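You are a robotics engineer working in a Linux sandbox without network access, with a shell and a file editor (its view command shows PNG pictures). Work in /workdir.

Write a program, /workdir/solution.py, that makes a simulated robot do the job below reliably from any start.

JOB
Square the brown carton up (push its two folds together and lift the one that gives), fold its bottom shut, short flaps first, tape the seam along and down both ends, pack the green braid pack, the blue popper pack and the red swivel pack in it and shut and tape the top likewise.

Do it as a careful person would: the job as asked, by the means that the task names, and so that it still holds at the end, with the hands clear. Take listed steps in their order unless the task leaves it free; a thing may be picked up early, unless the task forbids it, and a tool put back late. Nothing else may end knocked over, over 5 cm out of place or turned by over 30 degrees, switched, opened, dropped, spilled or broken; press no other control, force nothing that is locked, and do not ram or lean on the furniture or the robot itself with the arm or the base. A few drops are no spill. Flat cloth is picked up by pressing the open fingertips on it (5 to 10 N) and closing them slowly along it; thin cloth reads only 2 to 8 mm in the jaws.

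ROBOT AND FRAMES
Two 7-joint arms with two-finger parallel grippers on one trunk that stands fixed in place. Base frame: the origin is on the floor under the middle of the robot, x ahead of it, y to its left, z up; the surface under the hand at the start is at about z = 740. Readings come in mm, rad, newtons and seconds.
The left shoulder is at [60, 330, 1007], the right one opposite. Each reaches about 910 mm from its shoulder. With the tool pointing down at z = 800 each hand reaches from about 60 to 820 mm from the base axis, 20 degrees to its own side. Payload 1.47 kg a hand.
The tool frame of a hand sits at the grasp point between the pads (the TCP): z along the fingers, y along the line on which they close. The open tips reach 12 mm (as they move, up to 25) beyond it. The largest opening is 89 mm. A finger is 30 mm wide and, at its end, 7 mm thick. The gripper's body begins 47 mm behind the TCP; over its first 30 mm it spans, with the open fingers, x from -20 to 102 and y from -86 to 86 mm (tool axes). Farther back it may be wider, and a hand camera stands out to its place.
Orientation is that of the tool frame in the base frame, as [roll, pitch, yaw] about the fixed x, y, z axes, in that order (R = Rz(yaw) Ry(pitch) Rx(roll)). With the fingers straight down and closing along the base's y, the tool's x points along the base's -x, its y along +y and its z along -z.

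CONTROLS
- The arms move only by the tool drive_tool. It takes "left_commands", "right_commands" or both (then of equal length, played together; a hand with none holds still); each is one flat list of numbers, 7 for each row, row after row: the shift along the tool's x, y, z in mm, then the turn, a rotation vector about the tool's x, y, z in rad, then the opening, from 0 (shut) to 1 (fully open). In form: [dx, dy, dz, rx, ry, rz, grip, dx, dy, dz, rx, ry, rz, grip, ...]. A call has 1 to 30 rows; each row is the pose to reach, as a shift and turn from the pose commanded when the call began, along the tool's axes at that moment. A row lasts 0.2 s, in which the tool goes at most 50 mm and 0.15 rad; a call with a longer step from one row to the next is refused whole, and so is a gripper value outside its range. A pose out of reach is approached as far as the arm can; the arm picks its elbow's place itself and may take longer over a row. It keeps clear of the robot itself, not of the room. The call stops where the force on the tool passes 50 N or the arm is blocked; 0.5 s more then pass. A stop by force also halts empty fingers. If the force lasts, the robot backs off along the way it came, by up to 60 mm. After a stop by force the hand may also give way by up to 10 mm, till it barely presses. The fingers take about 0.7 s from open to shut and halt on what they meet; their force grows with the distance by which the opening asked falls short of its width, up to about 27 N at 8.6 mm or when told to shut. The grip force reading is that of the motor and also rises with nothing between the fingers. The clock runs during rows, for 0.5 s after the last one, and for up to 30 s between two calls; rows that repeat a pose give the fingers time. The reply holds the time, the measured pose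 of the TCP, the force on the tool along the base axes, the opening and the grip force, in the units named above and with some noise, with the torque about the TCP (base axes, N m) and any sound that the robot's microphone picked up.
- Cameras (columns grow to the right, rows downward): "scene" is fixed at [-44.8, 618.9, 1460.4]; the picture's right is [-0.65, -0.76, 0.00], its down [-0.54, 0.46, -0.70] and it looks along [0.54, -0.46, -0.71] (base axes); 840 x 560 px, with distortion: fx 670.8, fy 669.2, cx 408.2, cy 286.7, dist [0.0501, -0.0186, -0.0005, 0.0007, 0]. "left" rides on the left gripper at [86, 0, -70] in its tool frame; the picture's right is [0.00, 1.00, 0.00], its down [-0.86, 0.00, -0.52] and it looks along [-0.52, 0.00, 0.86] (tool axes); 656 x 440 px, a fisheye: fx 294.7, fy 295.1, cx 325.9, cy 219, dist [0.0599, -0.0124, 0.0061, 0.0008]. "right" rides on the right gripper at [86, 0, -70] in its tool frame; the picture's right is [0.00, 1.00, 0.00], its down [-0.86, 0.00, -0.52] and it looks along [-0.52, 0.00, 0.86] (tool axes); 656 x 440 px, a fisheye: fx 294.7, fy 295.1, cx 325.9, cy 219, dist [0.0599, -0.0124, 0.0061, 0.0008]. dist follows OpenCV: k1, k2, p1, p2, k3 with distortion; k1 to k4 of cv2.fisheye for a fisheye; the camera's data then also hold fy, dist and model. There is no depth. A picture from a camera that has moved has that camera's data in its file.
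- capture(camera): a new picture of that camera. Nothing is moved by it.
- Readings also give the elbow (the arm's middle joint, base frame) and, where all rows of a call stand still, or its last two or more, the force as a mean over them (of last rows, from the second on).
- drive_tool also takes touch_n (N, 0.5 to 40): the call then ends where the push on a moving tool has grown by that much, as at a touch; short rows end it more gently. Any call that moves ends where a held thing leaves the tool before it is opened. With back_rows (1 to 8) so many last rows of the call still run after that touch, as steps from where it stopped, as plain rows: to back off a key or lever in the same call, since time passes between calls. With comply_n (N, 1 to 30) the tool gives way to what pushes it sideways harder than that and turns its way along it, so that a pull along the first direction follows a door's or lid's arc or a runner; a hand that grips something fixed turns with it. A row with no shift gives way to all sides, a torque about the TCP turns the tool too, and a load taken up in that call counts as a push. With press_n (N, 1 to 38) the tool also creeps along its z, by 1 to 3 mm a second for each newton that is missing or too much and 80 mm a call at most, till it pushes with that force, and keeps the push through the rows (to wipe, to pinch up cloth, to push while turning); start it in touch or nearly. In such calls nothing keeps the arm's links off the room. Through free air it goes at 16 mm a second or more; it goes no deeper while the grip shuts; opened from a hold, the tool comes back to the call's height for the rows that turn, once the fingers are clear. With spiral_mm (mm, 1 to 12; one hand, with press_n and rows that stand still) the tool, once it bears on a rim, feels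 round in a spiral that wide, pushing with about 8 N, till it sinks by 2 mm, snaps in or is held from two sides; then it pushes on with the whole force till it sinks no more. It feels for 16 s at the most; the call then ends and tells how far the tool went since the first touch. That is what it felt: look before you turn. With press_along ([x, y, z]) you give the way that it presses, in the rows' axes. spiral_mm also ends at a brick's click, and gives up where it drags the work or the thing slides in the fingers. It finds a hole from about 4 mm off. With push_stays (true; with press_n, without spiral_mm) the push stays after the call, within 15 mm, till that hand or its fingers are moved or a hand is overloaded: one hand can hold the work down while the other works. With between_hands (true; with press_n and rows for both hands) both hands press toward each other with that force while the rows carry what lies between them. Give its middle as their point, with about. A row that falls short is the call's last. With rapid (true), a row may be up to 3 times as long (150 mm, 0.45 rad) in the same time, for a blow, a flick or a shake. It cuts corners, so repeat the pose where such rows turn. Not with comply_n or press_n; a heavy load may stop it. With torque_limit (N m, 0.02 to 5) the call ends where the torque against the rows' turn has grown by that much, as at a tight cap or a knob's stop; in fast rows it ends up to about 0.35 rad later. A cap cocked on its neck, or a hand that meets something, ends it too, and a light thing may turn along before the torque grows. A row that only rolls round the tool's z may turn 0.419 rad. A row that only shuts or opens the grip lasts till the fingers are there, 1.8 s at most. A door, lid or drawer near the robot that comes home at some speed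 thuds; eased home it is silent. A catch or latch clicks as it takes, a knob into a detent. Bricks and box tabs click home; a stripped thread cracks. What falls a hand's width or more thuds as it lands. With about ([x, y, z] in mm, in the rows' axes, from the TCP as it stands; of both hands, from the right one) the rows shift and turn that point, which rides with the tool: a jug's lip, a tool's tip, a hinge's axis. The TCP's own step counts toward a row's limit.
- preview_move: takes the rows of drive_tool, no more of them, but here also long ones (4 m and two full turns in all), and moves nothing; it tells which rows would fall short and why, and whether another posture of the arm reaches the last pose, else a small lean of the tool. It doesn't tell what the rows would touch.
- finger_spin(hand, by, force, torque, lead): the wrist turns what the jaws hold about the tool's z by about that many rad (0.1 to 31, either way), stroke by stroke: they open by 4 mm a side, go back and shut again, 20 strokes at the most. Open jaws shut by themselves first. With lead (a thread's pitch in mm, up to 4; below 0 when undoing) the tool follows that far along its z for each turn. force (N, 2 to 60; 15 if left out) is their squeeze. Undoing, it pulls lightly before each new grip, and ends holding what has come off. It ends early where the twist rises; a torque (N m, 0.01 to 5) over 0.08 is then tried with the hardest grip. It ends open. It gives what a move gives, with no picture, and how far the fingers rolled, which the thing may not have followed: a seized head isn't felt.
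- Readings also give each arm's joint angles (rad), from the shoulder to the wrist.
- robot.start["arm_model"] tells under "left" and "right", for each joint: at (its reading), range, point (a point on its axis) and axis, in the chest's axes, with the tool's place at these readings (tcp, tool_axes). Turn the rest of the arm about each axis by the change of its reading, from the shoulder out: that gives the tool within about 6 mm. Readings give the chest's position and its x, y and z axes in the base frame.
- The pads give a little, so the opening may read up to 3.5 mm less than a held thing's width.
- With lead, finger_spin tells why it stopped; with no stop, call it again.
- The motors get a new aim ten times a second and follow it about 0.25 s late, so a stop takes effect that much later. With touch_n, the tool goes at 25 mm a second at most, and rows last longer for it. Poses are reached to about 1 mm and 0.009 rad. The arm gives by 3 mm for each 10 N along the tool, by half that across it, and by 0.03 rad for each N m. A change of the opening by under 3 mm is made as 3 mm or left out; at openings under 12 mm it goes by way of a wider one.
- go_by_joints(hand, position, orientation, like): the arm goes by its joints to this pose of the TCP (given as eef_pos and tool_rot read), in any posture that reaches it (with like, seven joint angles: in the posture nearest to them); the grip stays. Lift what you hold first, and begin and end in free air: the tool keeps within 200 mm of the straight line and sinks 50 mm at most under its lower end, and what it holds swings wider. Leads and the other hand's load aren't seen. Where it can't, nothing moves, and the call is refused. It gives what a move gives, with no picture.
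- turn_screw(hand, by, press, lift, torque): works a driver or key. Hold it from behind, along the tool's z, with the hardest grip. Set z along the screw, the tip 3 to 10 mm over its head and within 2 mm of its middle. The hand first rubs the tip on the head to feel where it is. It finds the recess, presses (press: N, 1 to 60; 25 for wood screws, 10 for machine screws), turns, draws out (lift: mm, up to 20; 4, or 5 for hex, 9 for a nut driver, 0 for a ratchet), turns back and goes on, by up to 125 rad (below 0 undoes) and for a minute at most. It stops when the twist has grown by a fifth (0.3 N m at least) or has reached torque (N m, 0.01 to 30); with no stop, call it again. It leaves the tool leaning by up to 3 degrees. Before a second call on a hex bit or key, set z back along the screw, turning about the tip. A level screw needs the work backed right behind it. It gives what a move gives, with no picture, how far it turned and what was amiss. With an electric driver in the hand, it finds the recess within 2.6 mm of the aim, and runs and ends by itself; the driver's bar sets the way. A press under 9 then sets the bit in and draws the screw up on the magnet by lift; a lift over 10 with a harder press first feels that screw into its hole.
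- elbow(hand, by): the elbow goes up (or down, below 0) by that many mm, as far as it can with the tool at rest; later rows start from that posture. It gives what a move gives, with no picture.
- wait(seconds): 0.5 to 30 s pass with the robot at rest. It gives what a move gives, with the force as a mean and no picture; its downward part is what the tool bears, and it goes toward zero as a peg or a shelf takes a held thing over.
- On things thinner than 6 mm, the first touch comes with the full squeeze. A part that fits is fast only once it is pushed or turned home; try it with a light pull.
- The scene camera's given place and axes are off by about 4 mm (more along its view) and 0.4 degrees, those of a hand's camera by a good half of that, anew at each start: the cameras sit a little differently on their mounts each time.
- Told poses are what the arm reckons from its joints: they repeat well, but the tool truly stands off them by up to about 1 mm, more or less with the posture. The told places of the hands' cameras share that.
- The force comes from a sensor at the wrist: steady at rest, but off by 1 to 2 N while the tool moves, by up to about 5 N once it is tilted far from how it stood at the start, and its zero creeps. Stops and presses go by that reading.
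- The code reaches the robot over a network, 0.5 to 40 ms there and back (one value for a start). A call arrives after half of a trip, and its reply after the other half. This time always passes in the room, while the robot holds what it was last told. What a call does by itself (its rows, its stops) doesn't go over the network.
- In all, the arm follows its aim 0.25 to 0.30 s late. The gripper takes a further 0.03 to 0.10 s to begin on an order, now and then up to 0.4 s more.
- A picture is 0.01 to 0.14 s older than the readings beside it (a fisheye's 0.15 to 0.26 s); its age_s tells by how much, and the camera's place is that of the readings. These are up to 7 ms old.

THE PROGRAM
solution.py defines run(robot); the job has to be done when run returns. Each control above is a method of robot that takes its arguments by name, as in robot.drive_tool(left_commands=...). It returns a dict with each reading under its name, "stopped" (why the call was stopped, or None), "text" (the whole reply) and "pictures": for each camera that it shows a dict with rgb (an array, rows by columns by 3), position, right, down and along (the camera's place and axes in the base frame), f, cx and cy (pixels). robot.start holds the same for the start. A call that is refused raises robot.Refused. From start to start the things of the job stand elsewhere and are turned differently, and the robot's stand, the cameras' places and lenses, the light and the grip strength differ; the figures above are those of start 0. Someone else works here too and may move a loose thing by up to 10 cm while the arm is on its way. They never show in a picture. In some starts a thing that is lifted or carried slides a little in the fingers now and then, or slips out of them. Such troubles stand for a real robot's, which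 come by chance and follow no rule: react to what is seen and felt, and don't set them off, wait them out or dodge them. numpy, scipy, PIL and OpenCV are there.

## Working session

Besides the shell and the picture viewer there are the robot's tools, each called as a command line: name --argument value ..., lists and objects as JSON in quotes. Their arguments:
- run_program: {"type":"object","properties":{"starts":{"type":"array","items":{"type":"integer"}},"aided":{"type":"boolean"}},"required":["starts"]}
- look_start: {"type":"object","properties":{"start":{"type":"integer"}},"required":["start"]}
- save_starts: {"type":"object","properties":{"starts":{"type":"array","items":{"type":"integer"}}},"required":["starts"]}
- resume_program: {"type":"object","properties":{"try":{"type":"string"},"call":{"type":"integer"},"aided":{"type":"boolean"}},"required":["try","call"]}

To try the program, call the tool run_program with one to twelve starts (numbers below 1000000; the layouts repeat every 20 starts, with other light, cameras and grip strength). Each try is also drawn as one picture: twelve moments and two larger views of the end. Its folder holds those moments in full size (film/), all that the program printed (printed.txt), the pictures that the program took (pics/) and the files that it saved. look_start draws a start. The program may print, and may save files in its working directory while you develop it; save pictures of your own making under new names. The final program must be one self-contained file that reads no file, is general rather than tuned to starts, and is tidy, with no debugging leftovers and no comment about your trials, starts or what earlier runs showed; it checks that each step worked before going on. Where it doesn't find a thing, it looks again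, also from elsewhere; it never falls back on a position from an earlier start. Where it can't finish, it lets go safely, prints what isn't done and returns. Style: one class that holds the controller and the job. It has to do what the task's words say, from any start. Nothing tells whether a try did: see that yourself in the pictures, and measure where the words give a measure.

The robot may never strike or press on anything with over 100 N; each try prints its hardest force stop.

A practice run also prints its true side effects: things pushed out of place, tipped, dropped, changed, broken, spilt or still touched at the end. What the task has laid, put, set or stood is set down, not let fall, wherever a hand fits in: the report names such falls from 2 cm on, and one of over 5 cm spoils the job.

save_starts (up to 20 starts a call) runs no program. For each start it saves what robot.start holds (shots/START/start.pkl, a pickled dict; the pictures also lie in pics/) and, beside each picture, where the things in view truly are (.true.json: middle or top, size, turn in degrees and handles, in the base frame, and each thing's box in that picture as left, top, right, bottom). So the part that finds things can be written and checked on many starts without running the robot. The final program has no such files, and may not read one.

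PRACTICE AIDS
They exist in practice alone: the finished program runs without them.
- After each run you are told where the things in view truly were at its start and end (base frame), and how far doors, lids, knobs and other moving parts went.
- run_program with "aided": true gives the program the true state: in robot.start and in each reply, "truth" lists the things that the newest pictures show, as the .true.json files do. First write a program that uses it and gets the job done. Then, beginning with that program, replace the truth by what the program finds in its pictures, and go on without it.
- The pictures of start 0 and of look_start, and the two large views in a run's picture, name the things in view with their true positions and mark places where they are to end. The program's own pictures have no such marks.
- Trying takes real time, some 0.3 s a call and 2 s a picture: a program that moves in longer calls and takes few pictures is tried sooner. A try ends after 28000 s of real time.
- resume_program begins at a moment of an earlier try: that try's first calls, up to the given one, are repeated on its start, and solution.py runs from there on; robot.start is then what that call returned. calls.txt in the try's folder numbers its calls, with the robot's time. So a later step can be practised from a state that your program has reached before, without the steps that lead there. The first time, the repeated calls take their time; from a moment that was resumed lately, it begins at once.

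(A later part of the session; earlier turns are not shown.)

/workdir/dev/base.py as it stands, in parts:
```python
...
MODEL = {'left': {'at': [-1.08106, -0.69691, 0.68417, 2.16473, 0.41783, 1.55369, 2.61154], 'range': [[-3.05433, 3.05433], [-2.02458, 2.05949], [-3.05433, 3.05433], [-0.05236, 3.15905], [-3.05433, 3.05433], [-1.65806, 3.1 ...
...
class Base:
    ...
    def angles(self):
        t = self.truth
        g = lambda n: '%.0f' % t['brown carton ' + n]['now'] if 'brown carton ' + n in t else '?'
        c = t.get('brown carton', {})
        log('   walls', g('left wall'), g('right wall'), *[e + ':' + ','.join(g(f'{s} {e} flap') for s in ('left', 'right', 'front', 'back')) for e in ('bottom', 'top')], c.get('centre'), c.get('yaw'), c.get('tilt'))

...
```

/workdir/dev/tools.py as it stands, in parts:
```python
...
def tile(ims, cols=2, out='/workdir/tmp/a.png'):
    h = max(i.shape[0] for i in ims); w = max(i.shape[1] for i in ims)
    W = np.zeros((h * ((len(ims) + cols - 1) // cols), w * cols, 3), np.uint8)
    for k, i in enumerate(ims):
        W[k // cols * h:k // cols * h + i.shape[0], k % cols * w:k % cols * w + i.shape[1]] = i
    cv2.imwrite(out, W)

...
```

View /workdir/tmp/a.png

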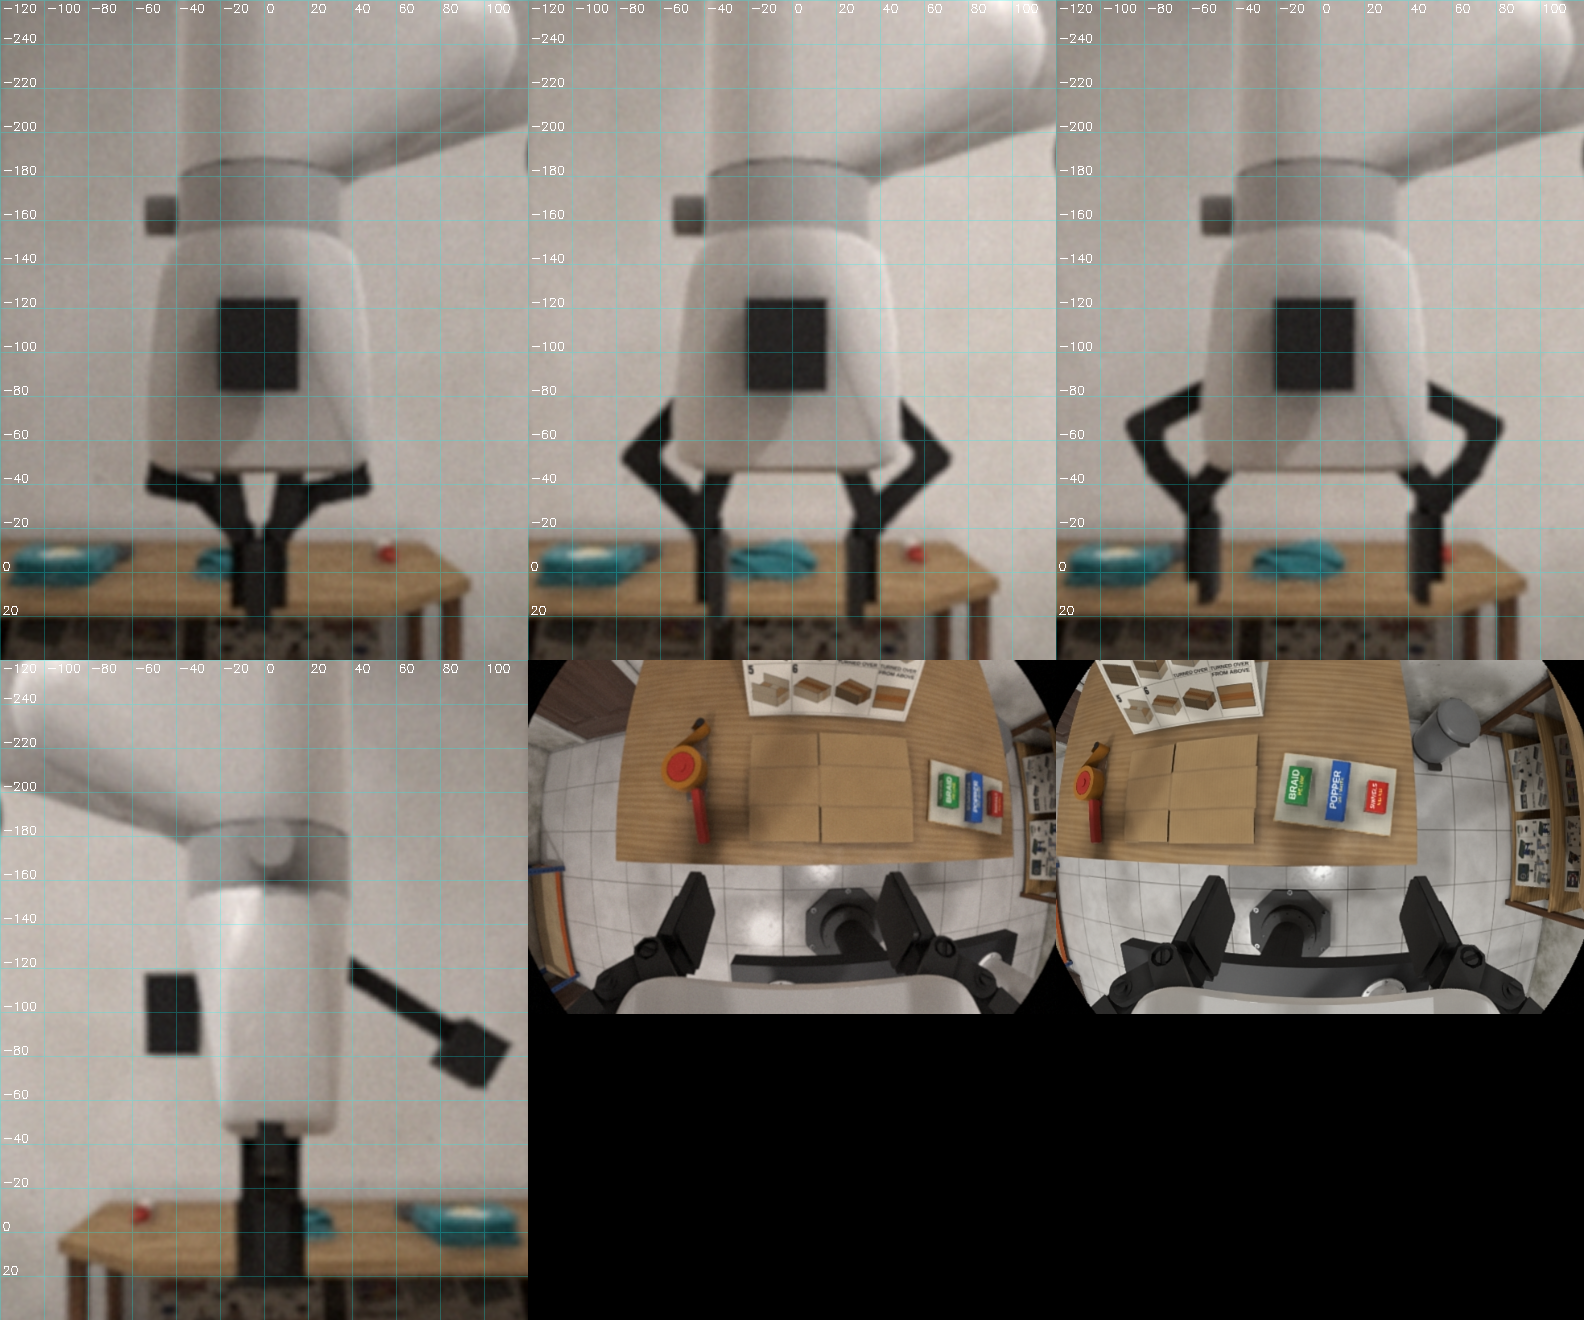

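```bash
mkdir -p /workdir/src && cd /workdir/src && cat > a_head.py <<'EOF'
"""Squares a flat carton, shuts and tapes its bottom, packs three packs in it, shuts and tapes its top.

Lengths are in mm and angles in degrees; poses are 4 x 4 matrices in the base frame.
"""
import itertools

import cv2
import numpy as np
from scipy.optimize import least_squares
from scipy.spatial.transform import Rotation

X, Y, Z = np.eye(3)
HANDS = ('left', 'right')
SIDE = {'left': 1, 'right': -1}
OTHER = {'left': 'right', 'right': 'left'}
TABLE = 740.
inv = np.linalg.inv
norm = np.linalg.norm


def sin(angle):
    return np.sin(np.radians(angle))


def cos(angle):
    return np.cos(np.radians(angle))


def unit(v):
    return np.asarray(v, float) / norm(v)


def wrap(angle, period=360):
    return (angle + period / 2) % period - period / 2


def rot(axis, angle):
    return Rotation.from_rotvec(unit(axis) * np.radians(angle)).as_matrix()


def aim(z, x):
    """The orientation with this z axis and its x axis nearest to x."""
    z = unit(z)
    x = unit(x - z * np.dot(x, z))
    return np.column_stack([x, np.cross(z, x), z])


def pose(p, R=np.eye(3)):
    T = np.eye(4)
    T[:3, :3], T[:3, 3] = R, p
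    return T


def flat_pose(x, y, yaw, z=TABLE):
    return pose([x, y, z], rot(Z, yaw))


def heading(T):
    return np.degrees(np.arctan2(T[1, 0], T[0, 0]))


def shift(v, T):
    return pose(v) @ T


def place(T, points):
    return np.asarray(points, float) @ T[:3, :3].T + T[:3, 3]


def touching(point, R, spot=(0, 0, 25)):
    """The pose that puts a spot of the tool (the tip of the shut fingers) on a point."""
    return pose(point - R @ spot, R)


def viewing(camera, target, up):
    """The pose in which the hand's camera looks from one point at another."""
    R = aim(np.subtract(target, camera), up) @ aim([-.516, 0, .857], X).T
    return touching(camera, R, (86, 0, -70))


def blend(A, B, t):
    turn = Rotation.from_matrix(A[:3, :3].T @ B[:3, :3]).as_rotvec()
    return pose(A[:3, 3] + t * (B[:3, 3] - A[:3, 3]), A[:3, :3] @ Rotation.from_rotvec(t * turn).as_matrix())


def steps_between(A, B, step, turn):
    angle = np.degrees(Rotation.from_matrix(A[:3, :3].T @ B[:3, :3]).magnitude())
    return max(1, int(np.ceil(max(norm(B[:3, 3] - A[:3, 3]) / step, angle / turn) - 1e-6)))


def refine(way, step, turn):
    """The same way through poses that lie at most a step and a turn apart."""
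    poses = [way[0]]
    for A, B in zip(way, way[1:]):
        n = steps_between(A, B, step, turn)
        poses += [blend(A, B, k / n) for k in range(1, n + 1)]
    return poses


UPRIGHT = aim(-Z, X)        # fingers down, camera toward x

# Balls (x, y, z, radius) that fill the gripper, in the tool frame.
GRIPPER_BALLS = np.array([[0, 0, -247, 50], [0, 0, -185, 42], [0, 0, -120, 48], [0, 28, -70, 32], [0, -28, -70, 32],
                          [90, 0, -82, 20], [-42, 0, -99, 22], [0, 0, -15, 20]], float)
EOF
cat > c_arms.py <<'EOF'

    # ------------------------------------------------------------------ arm postures

    def forward(self, hand, Q):
        """For rows of joint angles: the tool's place and axes, and each joint's point and axis."""
        model, n = self.arm_model[hand], len(Q)
        R, t = np.tile(np.eye(3), (n, 1, 1)), np.tile(self.chest, (n, 1))
        points, axes = np.zeros((2, n, 7, 3))
        for j in range(7):
            axis, point = unit(model['axis'][j]), np.array(model['point'][j])
            points[:, j], axes[:, j] = R @ point + t, R @ axis
            K, angle = np.cross(np.eye(3), axis), (Q[:, j] - model['at'][j])[:, None, None]
            R = R @ (np.eye(3) + np.sin(angle) * K + (1 - np.cos(angle)) * (K @ K))
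            t = points[:, j] - R @ point
        return R @ np.array(model['tcp']) + t, R @ np.array(model['tool_axes']).T, points, axes

    def solve(self, hand, T, Q, rounds):
        """Moves rows of joint angles toward a pose by least steps, as the arm does; also gives what is left."""
        low, high = np.array(self.arm_model[hand]['range']).T
        for k in range(rounds + 1):
            p, R, points, axes = self.forward(hand, Q)
            error = np.hstack([(T[:3, 3] - p) / 300, Rotation.from_matrix(T[:3, :3] @ R.transpose(0, 2, 1)).as_rotvec()])
            if k == rounds:
                return Q, np.abs(error).max(1)
            J = np.concatenate([np.cross(axes, p[:, None] - points) / 300, axes], 2)
            step = (J @ np.linalg.solve(J.transpose(0, 2, 1) @ J + .001 * np.eye(6), error[..., None]))[..., 0]
            Q = np.clip(Q + step * np.minimum(1, .4 / (np.abs(step).max(1, keepdims=True) + 1e-9)), low, high)

    def balls(self, hand, Q, load=None):
        """Balls that fill the arm from the upper arm to the fingers, and its load, for rows of joint angles."""
        p, R, points, axes = self.forward(hand, Q)
        shoulder, upper, elbow, wrist = (points[:, j] for j in (1, 2, 3, 4))
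        along = axes[:, 4] * np.sign(np.sum(axes[:, 4] * (wrist - elbow), 1, keepdims=True))
        centres = [shoulder + t * (upper - shoulder) for t in (.35, .7)] + [elbow]
        centres += [wrist - back * along for back in (280, 200, 130, 65, 0)]
        held = GRIPPER_BALLS if load is None else np.vstack([GRIPPER_BALLS, load])
        centres = np.concatenate([np.stack(centres, 1), p[:, None] + held[:, :3] @ R.transpose(0, 2, 1)], 1)
        radii = np.concatenate([[62, 62, 68, 56, 52, 52, 55, 55], held[:, 3]])
        return np.concatenate([centres, np.broadcast_to(radii[:, None], (len(Q), len(radii), 1))], 2)

    def strain(self, hand, Q, others, load=None):
        """How bad postures are: near a joint's end, the room, the arm's own base or other balls."""
        low, high = np.array(self.arm_model[hand]['range']).T
        balls = self.balls(hand, Q, load)
        centres, radii = balls[..., :3], balls[..., 3]
        cost = 10 * np.maximum(.3 - np.minimum(Q - low, high - Q).min(1), 0)
        cost += 3 * np.maximum(.75 - Q[:, 3], 0) + 2 * np.maximum(Q[:, 3] - 2.7, 0)
        cost += np.maximum(1200 - centres[:, 2, 2], 0) / 300
        cost += np.maximum(TABLE + 150 - (centres[:, :8, 2] - radii[:, :8]).min(1), 0) / 40
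        cost += np.maximum(20 - centres[:, :8, 0].min(1) - 150, 0) / 100
        column = np.array([[*self.chest[:1] + 60, 330 * SIDE[hand], z, 70] for z in (820, 910, 1000)])
        cost += self.crowding(balls[:, 6:], column, 30)
        if len(others):
            cost += self.crowding(balls[:, :10], others, 70) + self.crowding(balls[:, 10:], others, 12)
        return cost

    @staticmethod
    def crowding(balls, others, margin):
        gaps = norm(balls[:, :, None, :3] - others[:, :3], axis=3) - balls[:, :, None, 3] - others[:, 3]
        return np.maximum(margin - gaps.min((1, 2)), 0) / 30

    def follow(self, hand, Q, way, others, load=None):
        """Follows a way from several postures: the worst strain of each, and the postures passed."""
        worst, passed = np.zeros(len(Q)), []
        for T in refine(way, 45, 10):
            before, (Q, error) = Q, self.solve(hand, T, Q, 3)
            cost = self.strain(hand, Q, others, load) + 200 * np.maximum(error - .004, 0)
            worst = np.maximum(worst, cost + 10 * np.maximum(np.abs(Q - before).max(1) - .4, 0))
            passed.append(Q)
        return worst, np.stack(passed, 1)

    def postures(self, hand, way, others, load=None):
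        """Postures at the start of a way: their worst strain along it and the postures they pass, best first."""
        seeds = np.random.default_rng(0).uniform([-2, -1.2, -2, .8, -2.6, -1.2, -2.6], [2, 1.2, 2, 2.6, 2.6, 2.4, 2.6], (120, 7))
        Q, error = self.solve(hand, way[0], seeds, 25)
        Q = Q[error < max(.003, error.min() + 1e-6)]
        cost, passed = self.follow(hand, Q, way, others, load)
        order = np.argsort(cost)
        return cost[order], passed[order]
EOF
cat > ev.py <<'EOF'
import sys, re
src = open('/workdir/src/a_head.py').read() + "\nclass P:\n" + open('/workdir/src/c_arms.py').read()
exec(src)
sys.path.insert(0, '/workdir/dev')
from base import MODEL
p = P(); p.arm_model = MODEL; p.chest = np.array([0, 0, 1007.])
NONE = np.zeros((0, 4))
ROLLER = np.array([142., -50, 0])
GUN = np.array([[142, -50, 0, 26], [100, -30, 0, 30], [36, 11, 0, 58], [-50, -17, 0, 20], [-95, -17, 0, 20], [-138, -17, 0, 20]], float)
def grip(beta=35, x=-52): return pose([x, -17, 3], aim([sin(beta), 0, -cos(beta)], X))
def gun_at(y, z, psi):
    gx = -cos(psi) * Y - sin(psi) * Z
    return touching(np.array([0, y, z]), aim(-X, gx), ROLLER)
def load(H): return np.hstack([place(inv(H), GUN[:, :3]), GUN[:, 3:]])
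def holder(x, y, gam, lean, cam=1):
    # gam: angle between the fingertips' line and the seam
    R = rot(Z, -gam) @ rot(Y, lean) @ aim(-Z, cam * X)
    return touching(np.array([x, y, 0]), R, (15 * cam, 0, 14))
if __name__ == '__main__':
  for c in ((450, 50), (400, 110), (430, 190), (490, 180), (535, 135)):
    for phi in (45, 60, 75, 90):
        out = []
        for top in (928, 843):
            C = flat_pose(*c, phi - 90, top); H = grip()
            U = lambda *a: C @ gun_at(*a) @ H
            first = [U(-160, 30, 90), U(-134, -45, 90), U(-134, 12, 90), U(-80, 12, 85)]
            rest = [U(60, 12, 55), U(134, 12, 42), U(134, -45, 42), U(215, -20, 42)]
            cost, Qs = p.postures('left', first + rest, NONE, load(H))
            n = len(refine(first, 45, 10))
            sweep = p.balls('left', Qs[0][:n], load(H)).reshape(-1, 4)
            best = []
            for name, opts in (('H1', [(0, y, g, l) for y in (0,) for g in (25, 40) for l in (30, 45)]), ('H3', [(58, y, g, l) for y in (-60,) for g in (0, 20) for l in (35,)])):
                r = [(p.postures('right', [C @ holder(*o)], sweep)[0][0], o) for o in opts]
                best.append('%s %.1f %s' % (name, *min(r)))
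            out.append('L %.1f %s' % (cost[0], ' '.join(best)))
        print(c, phi, ' | '.join(out), flush=True)
EOF
time python3 ev.py
```

```text
(450, 50) 45 L 0.2 H1 1.3 (0, 0, 25, 45) H3 0.0 (58, -60, 0, 35) | L 0.0 H1 1.4 (0, 0, 25, 45) H3 0.0 (58, -60, 0, 35)
(450, 50) 60 L 0.0 H1 1.6 (0, 0, 25, 45) H3 0.0 (58, -60, 0, 35) | L 0.0 H1 1.7 (0, 0, 25, 45) H3 0.0 (58, -60, 0, 35)
(450, 50) 75 L 0.2 H1 2.1 (0, 0, 25, 45) H3 0.6 (58, -60, 0, 35) | L 0.0 H1 2.0 (0, 0, 25, 45) H3 0.3 (58, -60, 0, 35)
(450, 50) 90 L 0.9 H1 3.1 (0, 0, 25, 45) H3 1.8 (58, -60, 20, 35) | L 0.2 H1 2.9 (0, 0, 25, 45) H3 1.5 (58, -60, 20, 35)
(400, 110) 45 L 1.0 H1 1.3 (0, 0, 25, 45) H3 0.0 (58, -60, 0, 35) | L 0.7 H1 1.4 (0, 0, 25, 45) H3 0.0 (58, -60, 0, 35)
(400, 110) 60 L 0.4 H1 1.5 (0, 0, 25, 45) H3 0.0 (58, -60, 0, 35) | L 0.3 H1 1.6 (0, 0, 25, 45) H3 0.0 (58, -60, 0, 35)
(400, 110) 75 L 0.2 H1 1.8 (0, 0, 25, 45) H3 0.1 (58, -60, 0, 35) | L 0.2 H1 1.8 (0, 0, 25, 45) H3 0.2 (58, -60, 0, 35)
(400, 110) 90 L 0.3 H1 2.5 (0, 0, 25, 45) H3 1.1 (58, -60, 20, 35) | L 0.7 H1 2.4 (0, 0, 25, 45) H3 1.0 (58, -60, 20, 35)
(430, 190) 45 L 1.6 H1 1.4 (0, 0, 25, 45) H3 0.0 (58, -60, 0, 35) | L 2.6 H1 1.5 (0, 0, 25, 45) H3 0.0 (58, -60, 0, 35)
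(430, 190) 60 L 0.9 H1 1.5 (0, 0, 25, 45) H3 0.0 (58, -60, 0, 35) | L 0.3 H1 1.7 (0, 0, 25, 45) H3 0.0 (58, -60, 0, 35)
(430, 190) 75 L 0.3 H1 2.1 (0, 0, 25, 45) H3 0.5 (58, -60, 20, 35) | L 0.0 H1 1.9 (0, 0, 25, 45) H3 0.3 (58, -60, 0, 35)
(430, 190) 90 L 0.4 H1 3.4 (0, 0, 25, 45) H3 2.4 (58, -60, 20, 35) | L 0.3 H1 3.0 (0, 0, 25, 45) H3 1.5 (58, -60, 20, 35)
(490, 180) 45 L 0.2 H1 1.4 (0, 0, 25, 45) H3 0.0 (58, -60, 0, 35) | L 0.3 H1 1.6 (0, 0, 25, 45) H3 0.0 (58, -60, 0, 35)
(490, 180) 60 L 0.2 H1 1.7 (0, 0, 25, 45) H3 0.1 (58, -60, 0, 35) | L 0.1 H1 1.9 (0, 0, 25, 45) H3 0.2 (58, -60, 0, 35)
(490, 180) 75 L 0.0 H1 2.8 (0, 0, 25, 45) H3 1.2 (58, -60, 20, 35) | L 0.0 H1 2.4 (0, 0, 25, 45) H3 0.9 (58, -60, 20, 35)
(490, 180) 90 L 0.1 H1 4.3 (0, 0, 40, 45) H3 26.5 (58, -60, 20, 35) | L 0.0 H1 4.2 (0, 0, 40, 45) H3 19.6 (58, -60, 20, 35)
(535, 135) 45 L 0.2 H1 1.5 (0, 0, 25, 45) H3 0.0 (58, -60, 0, 35) | L 0.2 H1 1.7 (0, 0, 25, 45) H3 0.0 (58, -60, 0, 35)
(535, 135) 60 L 0.0 H1 2.0 (0, 0, 25, 45) H3 0.4 (58, -60, 20, 35) | L 0.0 H1 1.9 (0, 0, 25, 45) H3 0.3 (58, -60, 0, 35)
(535, 135) 75 L 0.0 H1 3.5 (0, 0, 25, 30) H3 3.3 (58, -60, 20, 35) | L 0.0 H1 2.9 (0, 0, 25, 45) H3 1.4 (58, -60, 20, 35)
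(535, 135) 90 L 0.1 H1 4.9 (0, 0, 40, 45) H3 30.5 (58, -60, 20, 35) | L 0.0 H1 4.6 (0, 0, 40, 45) H3 23.6 (58, -60, 20, 35)
real	0m11.983s
user	0m11.769s
sys	0m0.308s
```

```bash
cd /workdir/src && cat > ev2.py <<'EOF'
from ev import *
def clamp(C, s, a, z, gam=35):
    Ra = rot(Y, a); R = Ra @ aim([0, -s * cos(gam), -sin(gam)], -Z)
    return C @ touching(np.array([0, s * 122, z]), R, (-15, 0, 21))
for c in ((450, 50), (400, 110), (440, 200), (500, 190), (550, 140)):
    for phi in (50, 60, 70):
        top = 928
        C = flat_pose(*c, phi - 90, top); H = grip()
        U = lambda *a: C @ gun_at(*a) @ H
        first = [U(-160, 30, 90), U(-134, -45, 90), U(-134, 12, 90), U(-90, 12, 90)]
        rest = [U(60, 12, 55), U(134, 12, 42), U(134, -45, 42), U(215, -20, 42)]
        cost, Qs = p.postures('left', first + rest, NONE, load(H))
        n = len(refine(first, 45, 10))
        sweep = p.balls('left', Qs[0][:n], load(H)).reshape(-1, 4)
        r = [(round(p.postures('right', [C @ holder(0, y, g, l)], sweep)[0][0], 1), y, g, l) for y in (20, 50) for g in (20, 30) for l in (35, 50)]
        C0 = flat_pose(*c, phi - 90)
        qt = [round(p.postures(h, [clamp(C0, SIDE[h], a0, z) for a0, z in ((-45, 50), (-45, 175), (0, 175), (45, 175), (45, 50))], NONE)[0][0], 1) for h in HANDS]
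        pk = round(p.postures('right', [C0 @ pose([-23, 43, z], UPRIGHT) for z in (270, 44)], NONE)[0][0], 1)
        print(c, phi, 'L %.1f' % cost[0], 'H1', sorted(r)[:2], 'turn', qt, 'pack', pk, flush=True)
EOF
python3 ev2.py | sed 's/np.float64//g'
```

```text
(450, 50) 50 L 0.4 H1 [((0.2), 50, 20, 50), ((0.4), 20, 20, 50)] turn [(3.5), (3.8)] pack 0.0
(450, 50) 60 L 0.0 H1 [((0.5), 50, 20, 50), ((0.6), 20, 20, 50)] turn [(0.4), (5.4)] pack 0.0
(450, 50) 70 L 0.1 H1 [((1.1), 20, 20, 50), ((1.3), 50, 20, 50)] turn [(0.2), (1.3)] pack 0.0
(400, 110) 50 L 0.4 H1 [((0.2), 50, 20, 35), ((0.2), 50, 20, 50)] turn [(0.3), (3.6)] pack 0.0
(400, 110) 60 L 0.4 H1 [((0.2), 50, 20, 50), ((0.4), 50, 20, 35)] turn [(0.2), (3.3)] pack 0.0
(400, 110) 70 L 0.4 H1 [((0.6), 20, 20, 50), ((0.7), 50, 20, 50)] turn [(0.1), (5.4)] pack 0.0
(440, 200) 50 L 1.0 H1 [((0.2), 50, 20, 50), ((0.4), 20, 20, 50)] turn [(2.6), (3.7)] pack 95.1
(440, 200) 60 L 1.0 H1 [((0.5), 50, 20, 50), ((0.6), 20, 20, 50)] turn [(0.4), (3.8)] pack 79.0
(440, 200) 70 L 0.3 H1 [((1.3), 20, 20, 50), ((1.5), 20, 30, 50)] turn [(0.2), (2.8)] pack 489.8
(500, 190) 50 L 0.1 H1 [((0.4), 50, 20, 50), ((0.5), 20, 20, 50)] turn [(39.9), (3.4)] pack 21.3
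(500, 190) 60 L 0.1 H1 [((1.0), 20, 20, 50), ((1.4), 20, 30, 50)] turn [(18.5), (3.0)] pack 22.1
(500, 190) 70 L 0.1 H1 [((2.2), 20, 30, 50), ((2.5), 20, 30, 35)] turn [(0.5), (2.7)] pack 20.7
(550, 140) 50 L 0.1 H1 [((0.6), 20, 20, 50), ((1.0), 50, 20, 50)] turn [(60.3), (3.5)] pack 18.2
(550, 140) 60 L 0.0 H1 [((1.8), 20, 30, 50), ((2.1), 20, 30, 35)] turn [(39.0), (3.1)] pack 16.3
(550, 140) 70 L 0.2 H1 [((3.2), 20, 30, 35), ((3.4), 20, 30, 50)] turn [(13.3), (1.7)] pack 19.0
```

```bash
cd /workdir; for r in 008 009 010; do echo == $r; cut -c1-150 runs/${r}_start17/log.txt | grep -v '^jump' | awk '{ if ($1=="walls") printf " | %s %s %s %s %s\n",$2,$3,$6,$7,$8; else printf "%s", $0}' | sed 's/o0.0 g2[0-9]//g; s/t=[0-9.]*//' | tail -28; done
```

```text
== 008
2  L p[442, 321, 766] f[-1.8, 8.0, 1.9]  R p[502, -103, 768] f[0.5, -7.0, 1.6]  | 2 2 [459.0, 197.0, 742.0]
  OFF left 6.6  OFF right 8.86  L p[442, 320, 766] f[-2.5, 12.0, 2.0]  R p[502, -103, 777] f[1.8, -12.2, -0.3]  | 2 2 [459.0, 196.0, 744.0]
  OFF left 10.0  OFF right 13.610  L p[442, 320, 767] f[-3.2, 20.2, 2.4]  R p[503, -102, 789] f[2.8, -18.7, 1.3]  | 9 9 [459.0, 196.0, 742.0]
  OFF left 9.0  OFF right 10.715  L p[442, 318, 767] f[-2.8, 16.8, 2.1]  R p[502, -101, 804] f[2.2, -14.9, 1.9]  | 14 14 [460.0, 194.0, 742.0]
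  OFF left 8.4  OFF right 9.025  L p[443, 312, 767] f[-3.5, 16.1, 4.5]  R p[502, -98, 832] f[1.7, -13.6, 3.4]  | 24 24 [461.0, 187.0, 742.0]
  OFF left 6.7  OFF right 7.435  L p[445, 304, 767] f[-1.6, 12.7, 0.5]  R p[502, -93, 858] f[2.0, -10.9, 4.9]  | 35 35 [462.0, 177.0, 742.0]
  OFF right 6.350  L p[448, 285, 766] f[-1.8, 9.3, -1.3]  R p[501, -87, 891] f[0.9, -8.5, 7.0]  | 51 51 [466.0, 151.0, 743.0]
  OFF right 6.665  L p[451, 260, 765] f[-1.5, 7.6, -1.0]  R p[501, -78, 915] f[0.5, -5.8, 7.9]  | 67 67 [471.0, 122.0, 744.0]
  OFF right 7.580  L p[454, 237, 763] f[-1.1, 5.0, -0.6]  R p[498, -60, 928] f[0.0, -3.4, 10.4]  | 84 84 [474.0, 96.0, 745.0]
  OFF right 7.590  L p[456, 227, 763] f[-0.7, 3.7, -0.8]  R p[494, -39, 930] f[0.2, -1.2, 8.9]  | 95 95 [476.0, 83.0, 745.0]
left away  L p[438, 353, 962] f[-0.2, -0.6, 0.3]  R p[494, -38, 930] f[0.4, -0.4, 8.9]  | 94 94 [475.0, 83.0, 742.0]
 | 32 32 [467.0, 140.0, 742.0]
on  L p[438, 353, 962] f[0.1, -0.2, 0.2]  R p[500, -96, 858] f[0.0, 0.2, 0.2] 56 t=34.3 L p[438, 353, 962] f[0.2, -0.3, 0.3]  R p[493, -46, 908] f[0.1, 0.2, -0.2]  | 30 30 [467.0, 140.0, 742.0]
80  L p[438, 353, 962] f[0.1, -0.2, 0.4]  R p[484, 19, 934] f[0.0, -0.1, -0.1]  | 30 30 [467.0, 140.0, 742.0]
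105  L p[438, 353, 962] f[0.1, -0.3, 0.5]  R p[474, 90, 930] f[-0.1, 0.1, 0.3]  | 30 30 [467.0, 140.0, 742.0]
off  L p[438, 353, 962] f[0.1, -0.2, 0.5]  R p[482, 31, 968] f[0.1, 0.2, 0.0]  | 30 30 [467.0, 140.0, 742.0]
on  L p[438, 353, 962] f[0.2, -0.1, 0.4]  R p[501, -99, 851] f[0.1, 0.0, 0.2] 58 t=52.5 L p[438, 353, 962] f[0.2, -0.3, 0.4]  R p[493, -42, 911] f[0.1, 0.1, 0.1]  | 28 28 [467.0, 140.0, 742.0]
86  L p[438, 353, 962] f[0.3, -0.1, 0.4]  R p[481, 37, 936] f[0.0, -0.1, 0.0]  | 28 28 [467.0, 140.0, 742.0]
115  L p[438, 353, 962] f[0.4, -0.2, 0.3]  R p[470, 117, 920] f[0.0, 0.0, 0.2]  | 28 28 [467.0, 140.0, 742.0]
off  L p[438, 353, 962] f[0.2, -0.3, 0.3]  R p[478, 60, 967] f[0.0, 0.1, 0.0]  | 28 28 [467.0, 140.0, 742.0]
on  L p[438, 353, 962] f[0.1, -0.3, 0.4]  R p[501, -101, 846] f[0.1, 0.0, 0.3] 60 t=73.3 L p[438, 353, 962] f[0.2, -0.2, 0.5]  R p[492, -37, 914] f[0.1, 0.1, -0.1]  | 26 26 [467.0, 140.0, 742.0]
92  L p[438, 353, 962] f[0.3, -0.2, 0.6]  R p[479, 53, 936] f[0.0, 0.2, 0.1]  | 26 26 [467.0, 140.0, 742.0]
125  L p[438, 353, 962] f[0.2, -0.2, 0.6]  R p[467, 142, 906] f[0.1, 0.2, 0.2]  | 26 26 [467.0, 140.0, 742.0]
off  L p[438, 353, 962] f[0.2, -0.2, 0.5]  R p[474, 89, 962] f[0.1, 0.2, -0.2]  | 26 26 [467.0, 140.0, 742.0]
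== 009
 | 94 94 [475.0, 83.0, 742.0]
  L p[438, 354, 962] f[-0.2, -0.6, 0.3]  R p[494, -38, 930] f[0.4, -0.4, 8.9] 90 t=28.7 L p[438, 354, 962] f[0.0, -0.7, 0.3]  R p[496, -48, 930] f[-3.5, -1.1, 15.5]  | 90 90 [475.0, 83.0, 742.0]
80  L p[438, 354, 962] f[0.1, -0.4, 0.2]  R p[500, -78, 927] f[-3.3, -3.7, 15.6]  | 80 80 [476.0, 83.0, 742.0]
90  L p[438, 354, 962] f[0.1, -0.3, 0.4]  R p[496, -48, 930] f[-1.6, -1.5, 14.9]  | 90 90 [476.0, 83.0, 742.0]
100  L p[438, 354, 962] f[0.1, -0.4, 0.3]  R p[492, -18, 928] f[-0.1, 1.2, 14.1]  | 100 100 [476.0, 83.0, 742.0]
110  L p[438, 354, 962] f[0.2, -0.4, 0.3]  R p[487, 12, 920] f[0.9, 3.9, 13.3]  | 111 111 [476.0, 83.0, 742.0]
120  L p[438, 354, 961] f[0.1, -0.4, 0.3]  R p[482, 34, 898] f[-0.1, 1.3, 3.1]  | 127 127 [475.0, 66.0, 742.0]
130  L p[438, 354, 962] f[0.0, -0.6, 0.3]  R p[480, 56, 883] f[-0.1, -2.7, 7.0]  | 135 135 [476.0, 71.0, 742.0]
  OFF right 17.8140  L p[437, 353, 962] f[0.1, -0.5, 0.1]  R p[482, 76, 882] f[-4.0, -13.3, 33.8]  | 135 135 [479.0, 91.0, 742.0]
  OFF right 7.6130  L p[438, 353, 961] f[0.1, -0.5, 0.3]  R p[479, 57, 879] f[-0.2, -0.4, 0.5]  | 132 132 [476.0, 88.0, 742.0]
  OFF right 8.0120  L p[438, 353, 961] f[0.2, -0.5, 0.4]  R p[483, 33, 896] f[0.2, -0.2, 0.3]  | 121 121 [476.0, 88.0, 742.0]
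  OFF right 7.7110  L p[438, 353, 961] f[0.4, -0.4, 0.2]  R p[486, 7, 909] f[0.0, -0.2, 0.0]  | 110 110 [476.0, 88.0, 742.0]
  OFF right 7.8100  L p[438, 353, 961] f[0.2, -0.3, 0.3]  R p[490, -22, 916] f[0.0, 0.0, 0.2]  | 100 100 [476.0, 88.0, 742.0]
  OFF right 7.290  L p[438, 353, 961] f[0.3, -0.4, 0.3]  R p[494, -50, 919] f[0.0, -0.1, 0.2]  | 89 89 [476.0, 88.0, 742.0]
  OFF right 6.990  L p[438, 353, 961] f[0.3, -0.4, 0.2]  R p[495, -60, 969] f[0.1, 0.2, 0.1]  | 89 89 [476.0, 88.0, 742.0]
 | 89 89 [476.0, 88.0, 742.0]
== 010
 | 89 89 [476.0, 88.0, 742.0]
  L p[438, 354, 961] f[0.3, -0.4, 0.4]  R p[495, -60, 969] f[0.1, 0.1, 0.0]    q [-23, -15, 0, 154, 81, 66, 174] [100, -58, -85, 148, 22, 5, -143]beside t=75.9 L p[457, 257, 826] f[-0.5, -0.6, 0.5] o61.9 g0 R p[498, -80, 827] f[0.1, 3.4, -2.2] o61.9 g0touch t=77.2 L p[460, 236, 826] f[-0.9, 6.6, 0.6] o62.3 g1 R p[498, -59, 827] f[1.2, -3.4, -1.4] o62.3 g1  OFF left 8.1  OFF right 9.3squeeze t=78.6 L p[461, 235, 826] f[-2.2, 12.2, 1.2] o63.3 g3 R p[500, -59, 826] f[1.6, -9.6, -2.0] o63.3 g3  OFF left 7.6  OFF right 10.1up t=80.3 L p[461, 235, 913] f[-2.1, 12.9, -0.2] o63.3 g3 R p[500, -59, 913] f[2.0, -10.3, -2.6] o63.6 g3 | 89 89 [479.0, 90.0, 828.0]
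  > left OOR: row 2 (row 2: joint 7 at its end (1 is at the shoulder); short by 0.0 mm and 0.175 rad)turned  L p[461, 235, 913] f[-1.8, 13.0, -0.3] o62.9 g5 R p[500, -59, 913] f[2.2, -10.5, -2.3] o63.3 g4   q [-16, -11, 5, 155, 91, 57, 176] [115, -52, -92, 142, 25, 6, -130] | 89 89 [461.0, 87.0, 830.0]
  > left OOR: row 1 (row 1: joint 7 at its end (1 is at the shoulder); short by 4.0 mm and 0.14 rad) | stopped in row 2 (left hand): the held thing ledown  L p[461, 236, 913] f[-0.6, 3.4, 0.0] o61.2 g1 R p[499, -60, 909] f[1.1, -1.6, -2.4] o62.3 g1  > left OOR: row 1 (row 1: joint 7 at its end (1 is at the shoulder); short by 3.0 mm and 0.105 rad)  > left OOR: row 1 (row 1: joint 7 at its end (1 is at the shoulder); short by 5.0 mm and 0.14 rad)off t=85.4 L p[461, 235, 913] f[0.0, -0.6, 0.4] o61.2 g0 R p[497, -62, 902] f[0.6, 2.1, -1.5] o61.9 g0 | 89 89 [419.0, 80.0, 810.0]
brown carton [418.0, 80.0, 801.0] None Nonebrown carton right wall [471.0, -38.0, 878.0] [433.0, -39.0, 802.0] [-0.89, -0.1, 0.45]brown carton back wall [495.0, 87.0, 956.0] [508.0, -33.0, 954.0] [-0.89, -0.1, 0.45]brown carton right bottom flap [391.0, -47.0, 918.0] [429.0, -43.0, 899.0] [-0.44, -0.04, -0.89]brown carton right top flap [551.0, -28.0, 838.0] [512.0, -33.0, 857.0] [0.44, 0.04, 0.89]brown carton back bottom flap [412.0, 77.0, 998.0] [450.0, 81.0, 979.0] [0.12, -0.99, 0.0]brown carton back top flap [578.0, 97.0, 914.0] [540.0, 92.0, 934.0] [-0.12, 0.99, 0.0]brown carton left wall [442.0, 204.0, 879.0] [480.0, 206.0, 955.0] [-0.89, -0.1, 0.45]brown carton left bottom flap [362.0, 195.0, 919.0] [401.0, 199.0, 899.0] [0.44, 0.04, 0.89]brown carton left top flap [522.0, 214.0, 838.0] [484.0, 209.0, 858.0] [-0.44, -0.04, -0.89]brown carton front top flap [502.0, 90.0, 760.0] [463.0, 85.0, 778.0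] [0.12, -0.99, 0.0]brown carton inside None None Nonebrown carton front bottom flap [334.0, 70.0, 843.0] [373.0, 75.0, 823.0] [-0.12, 0.99, 0.0]
```

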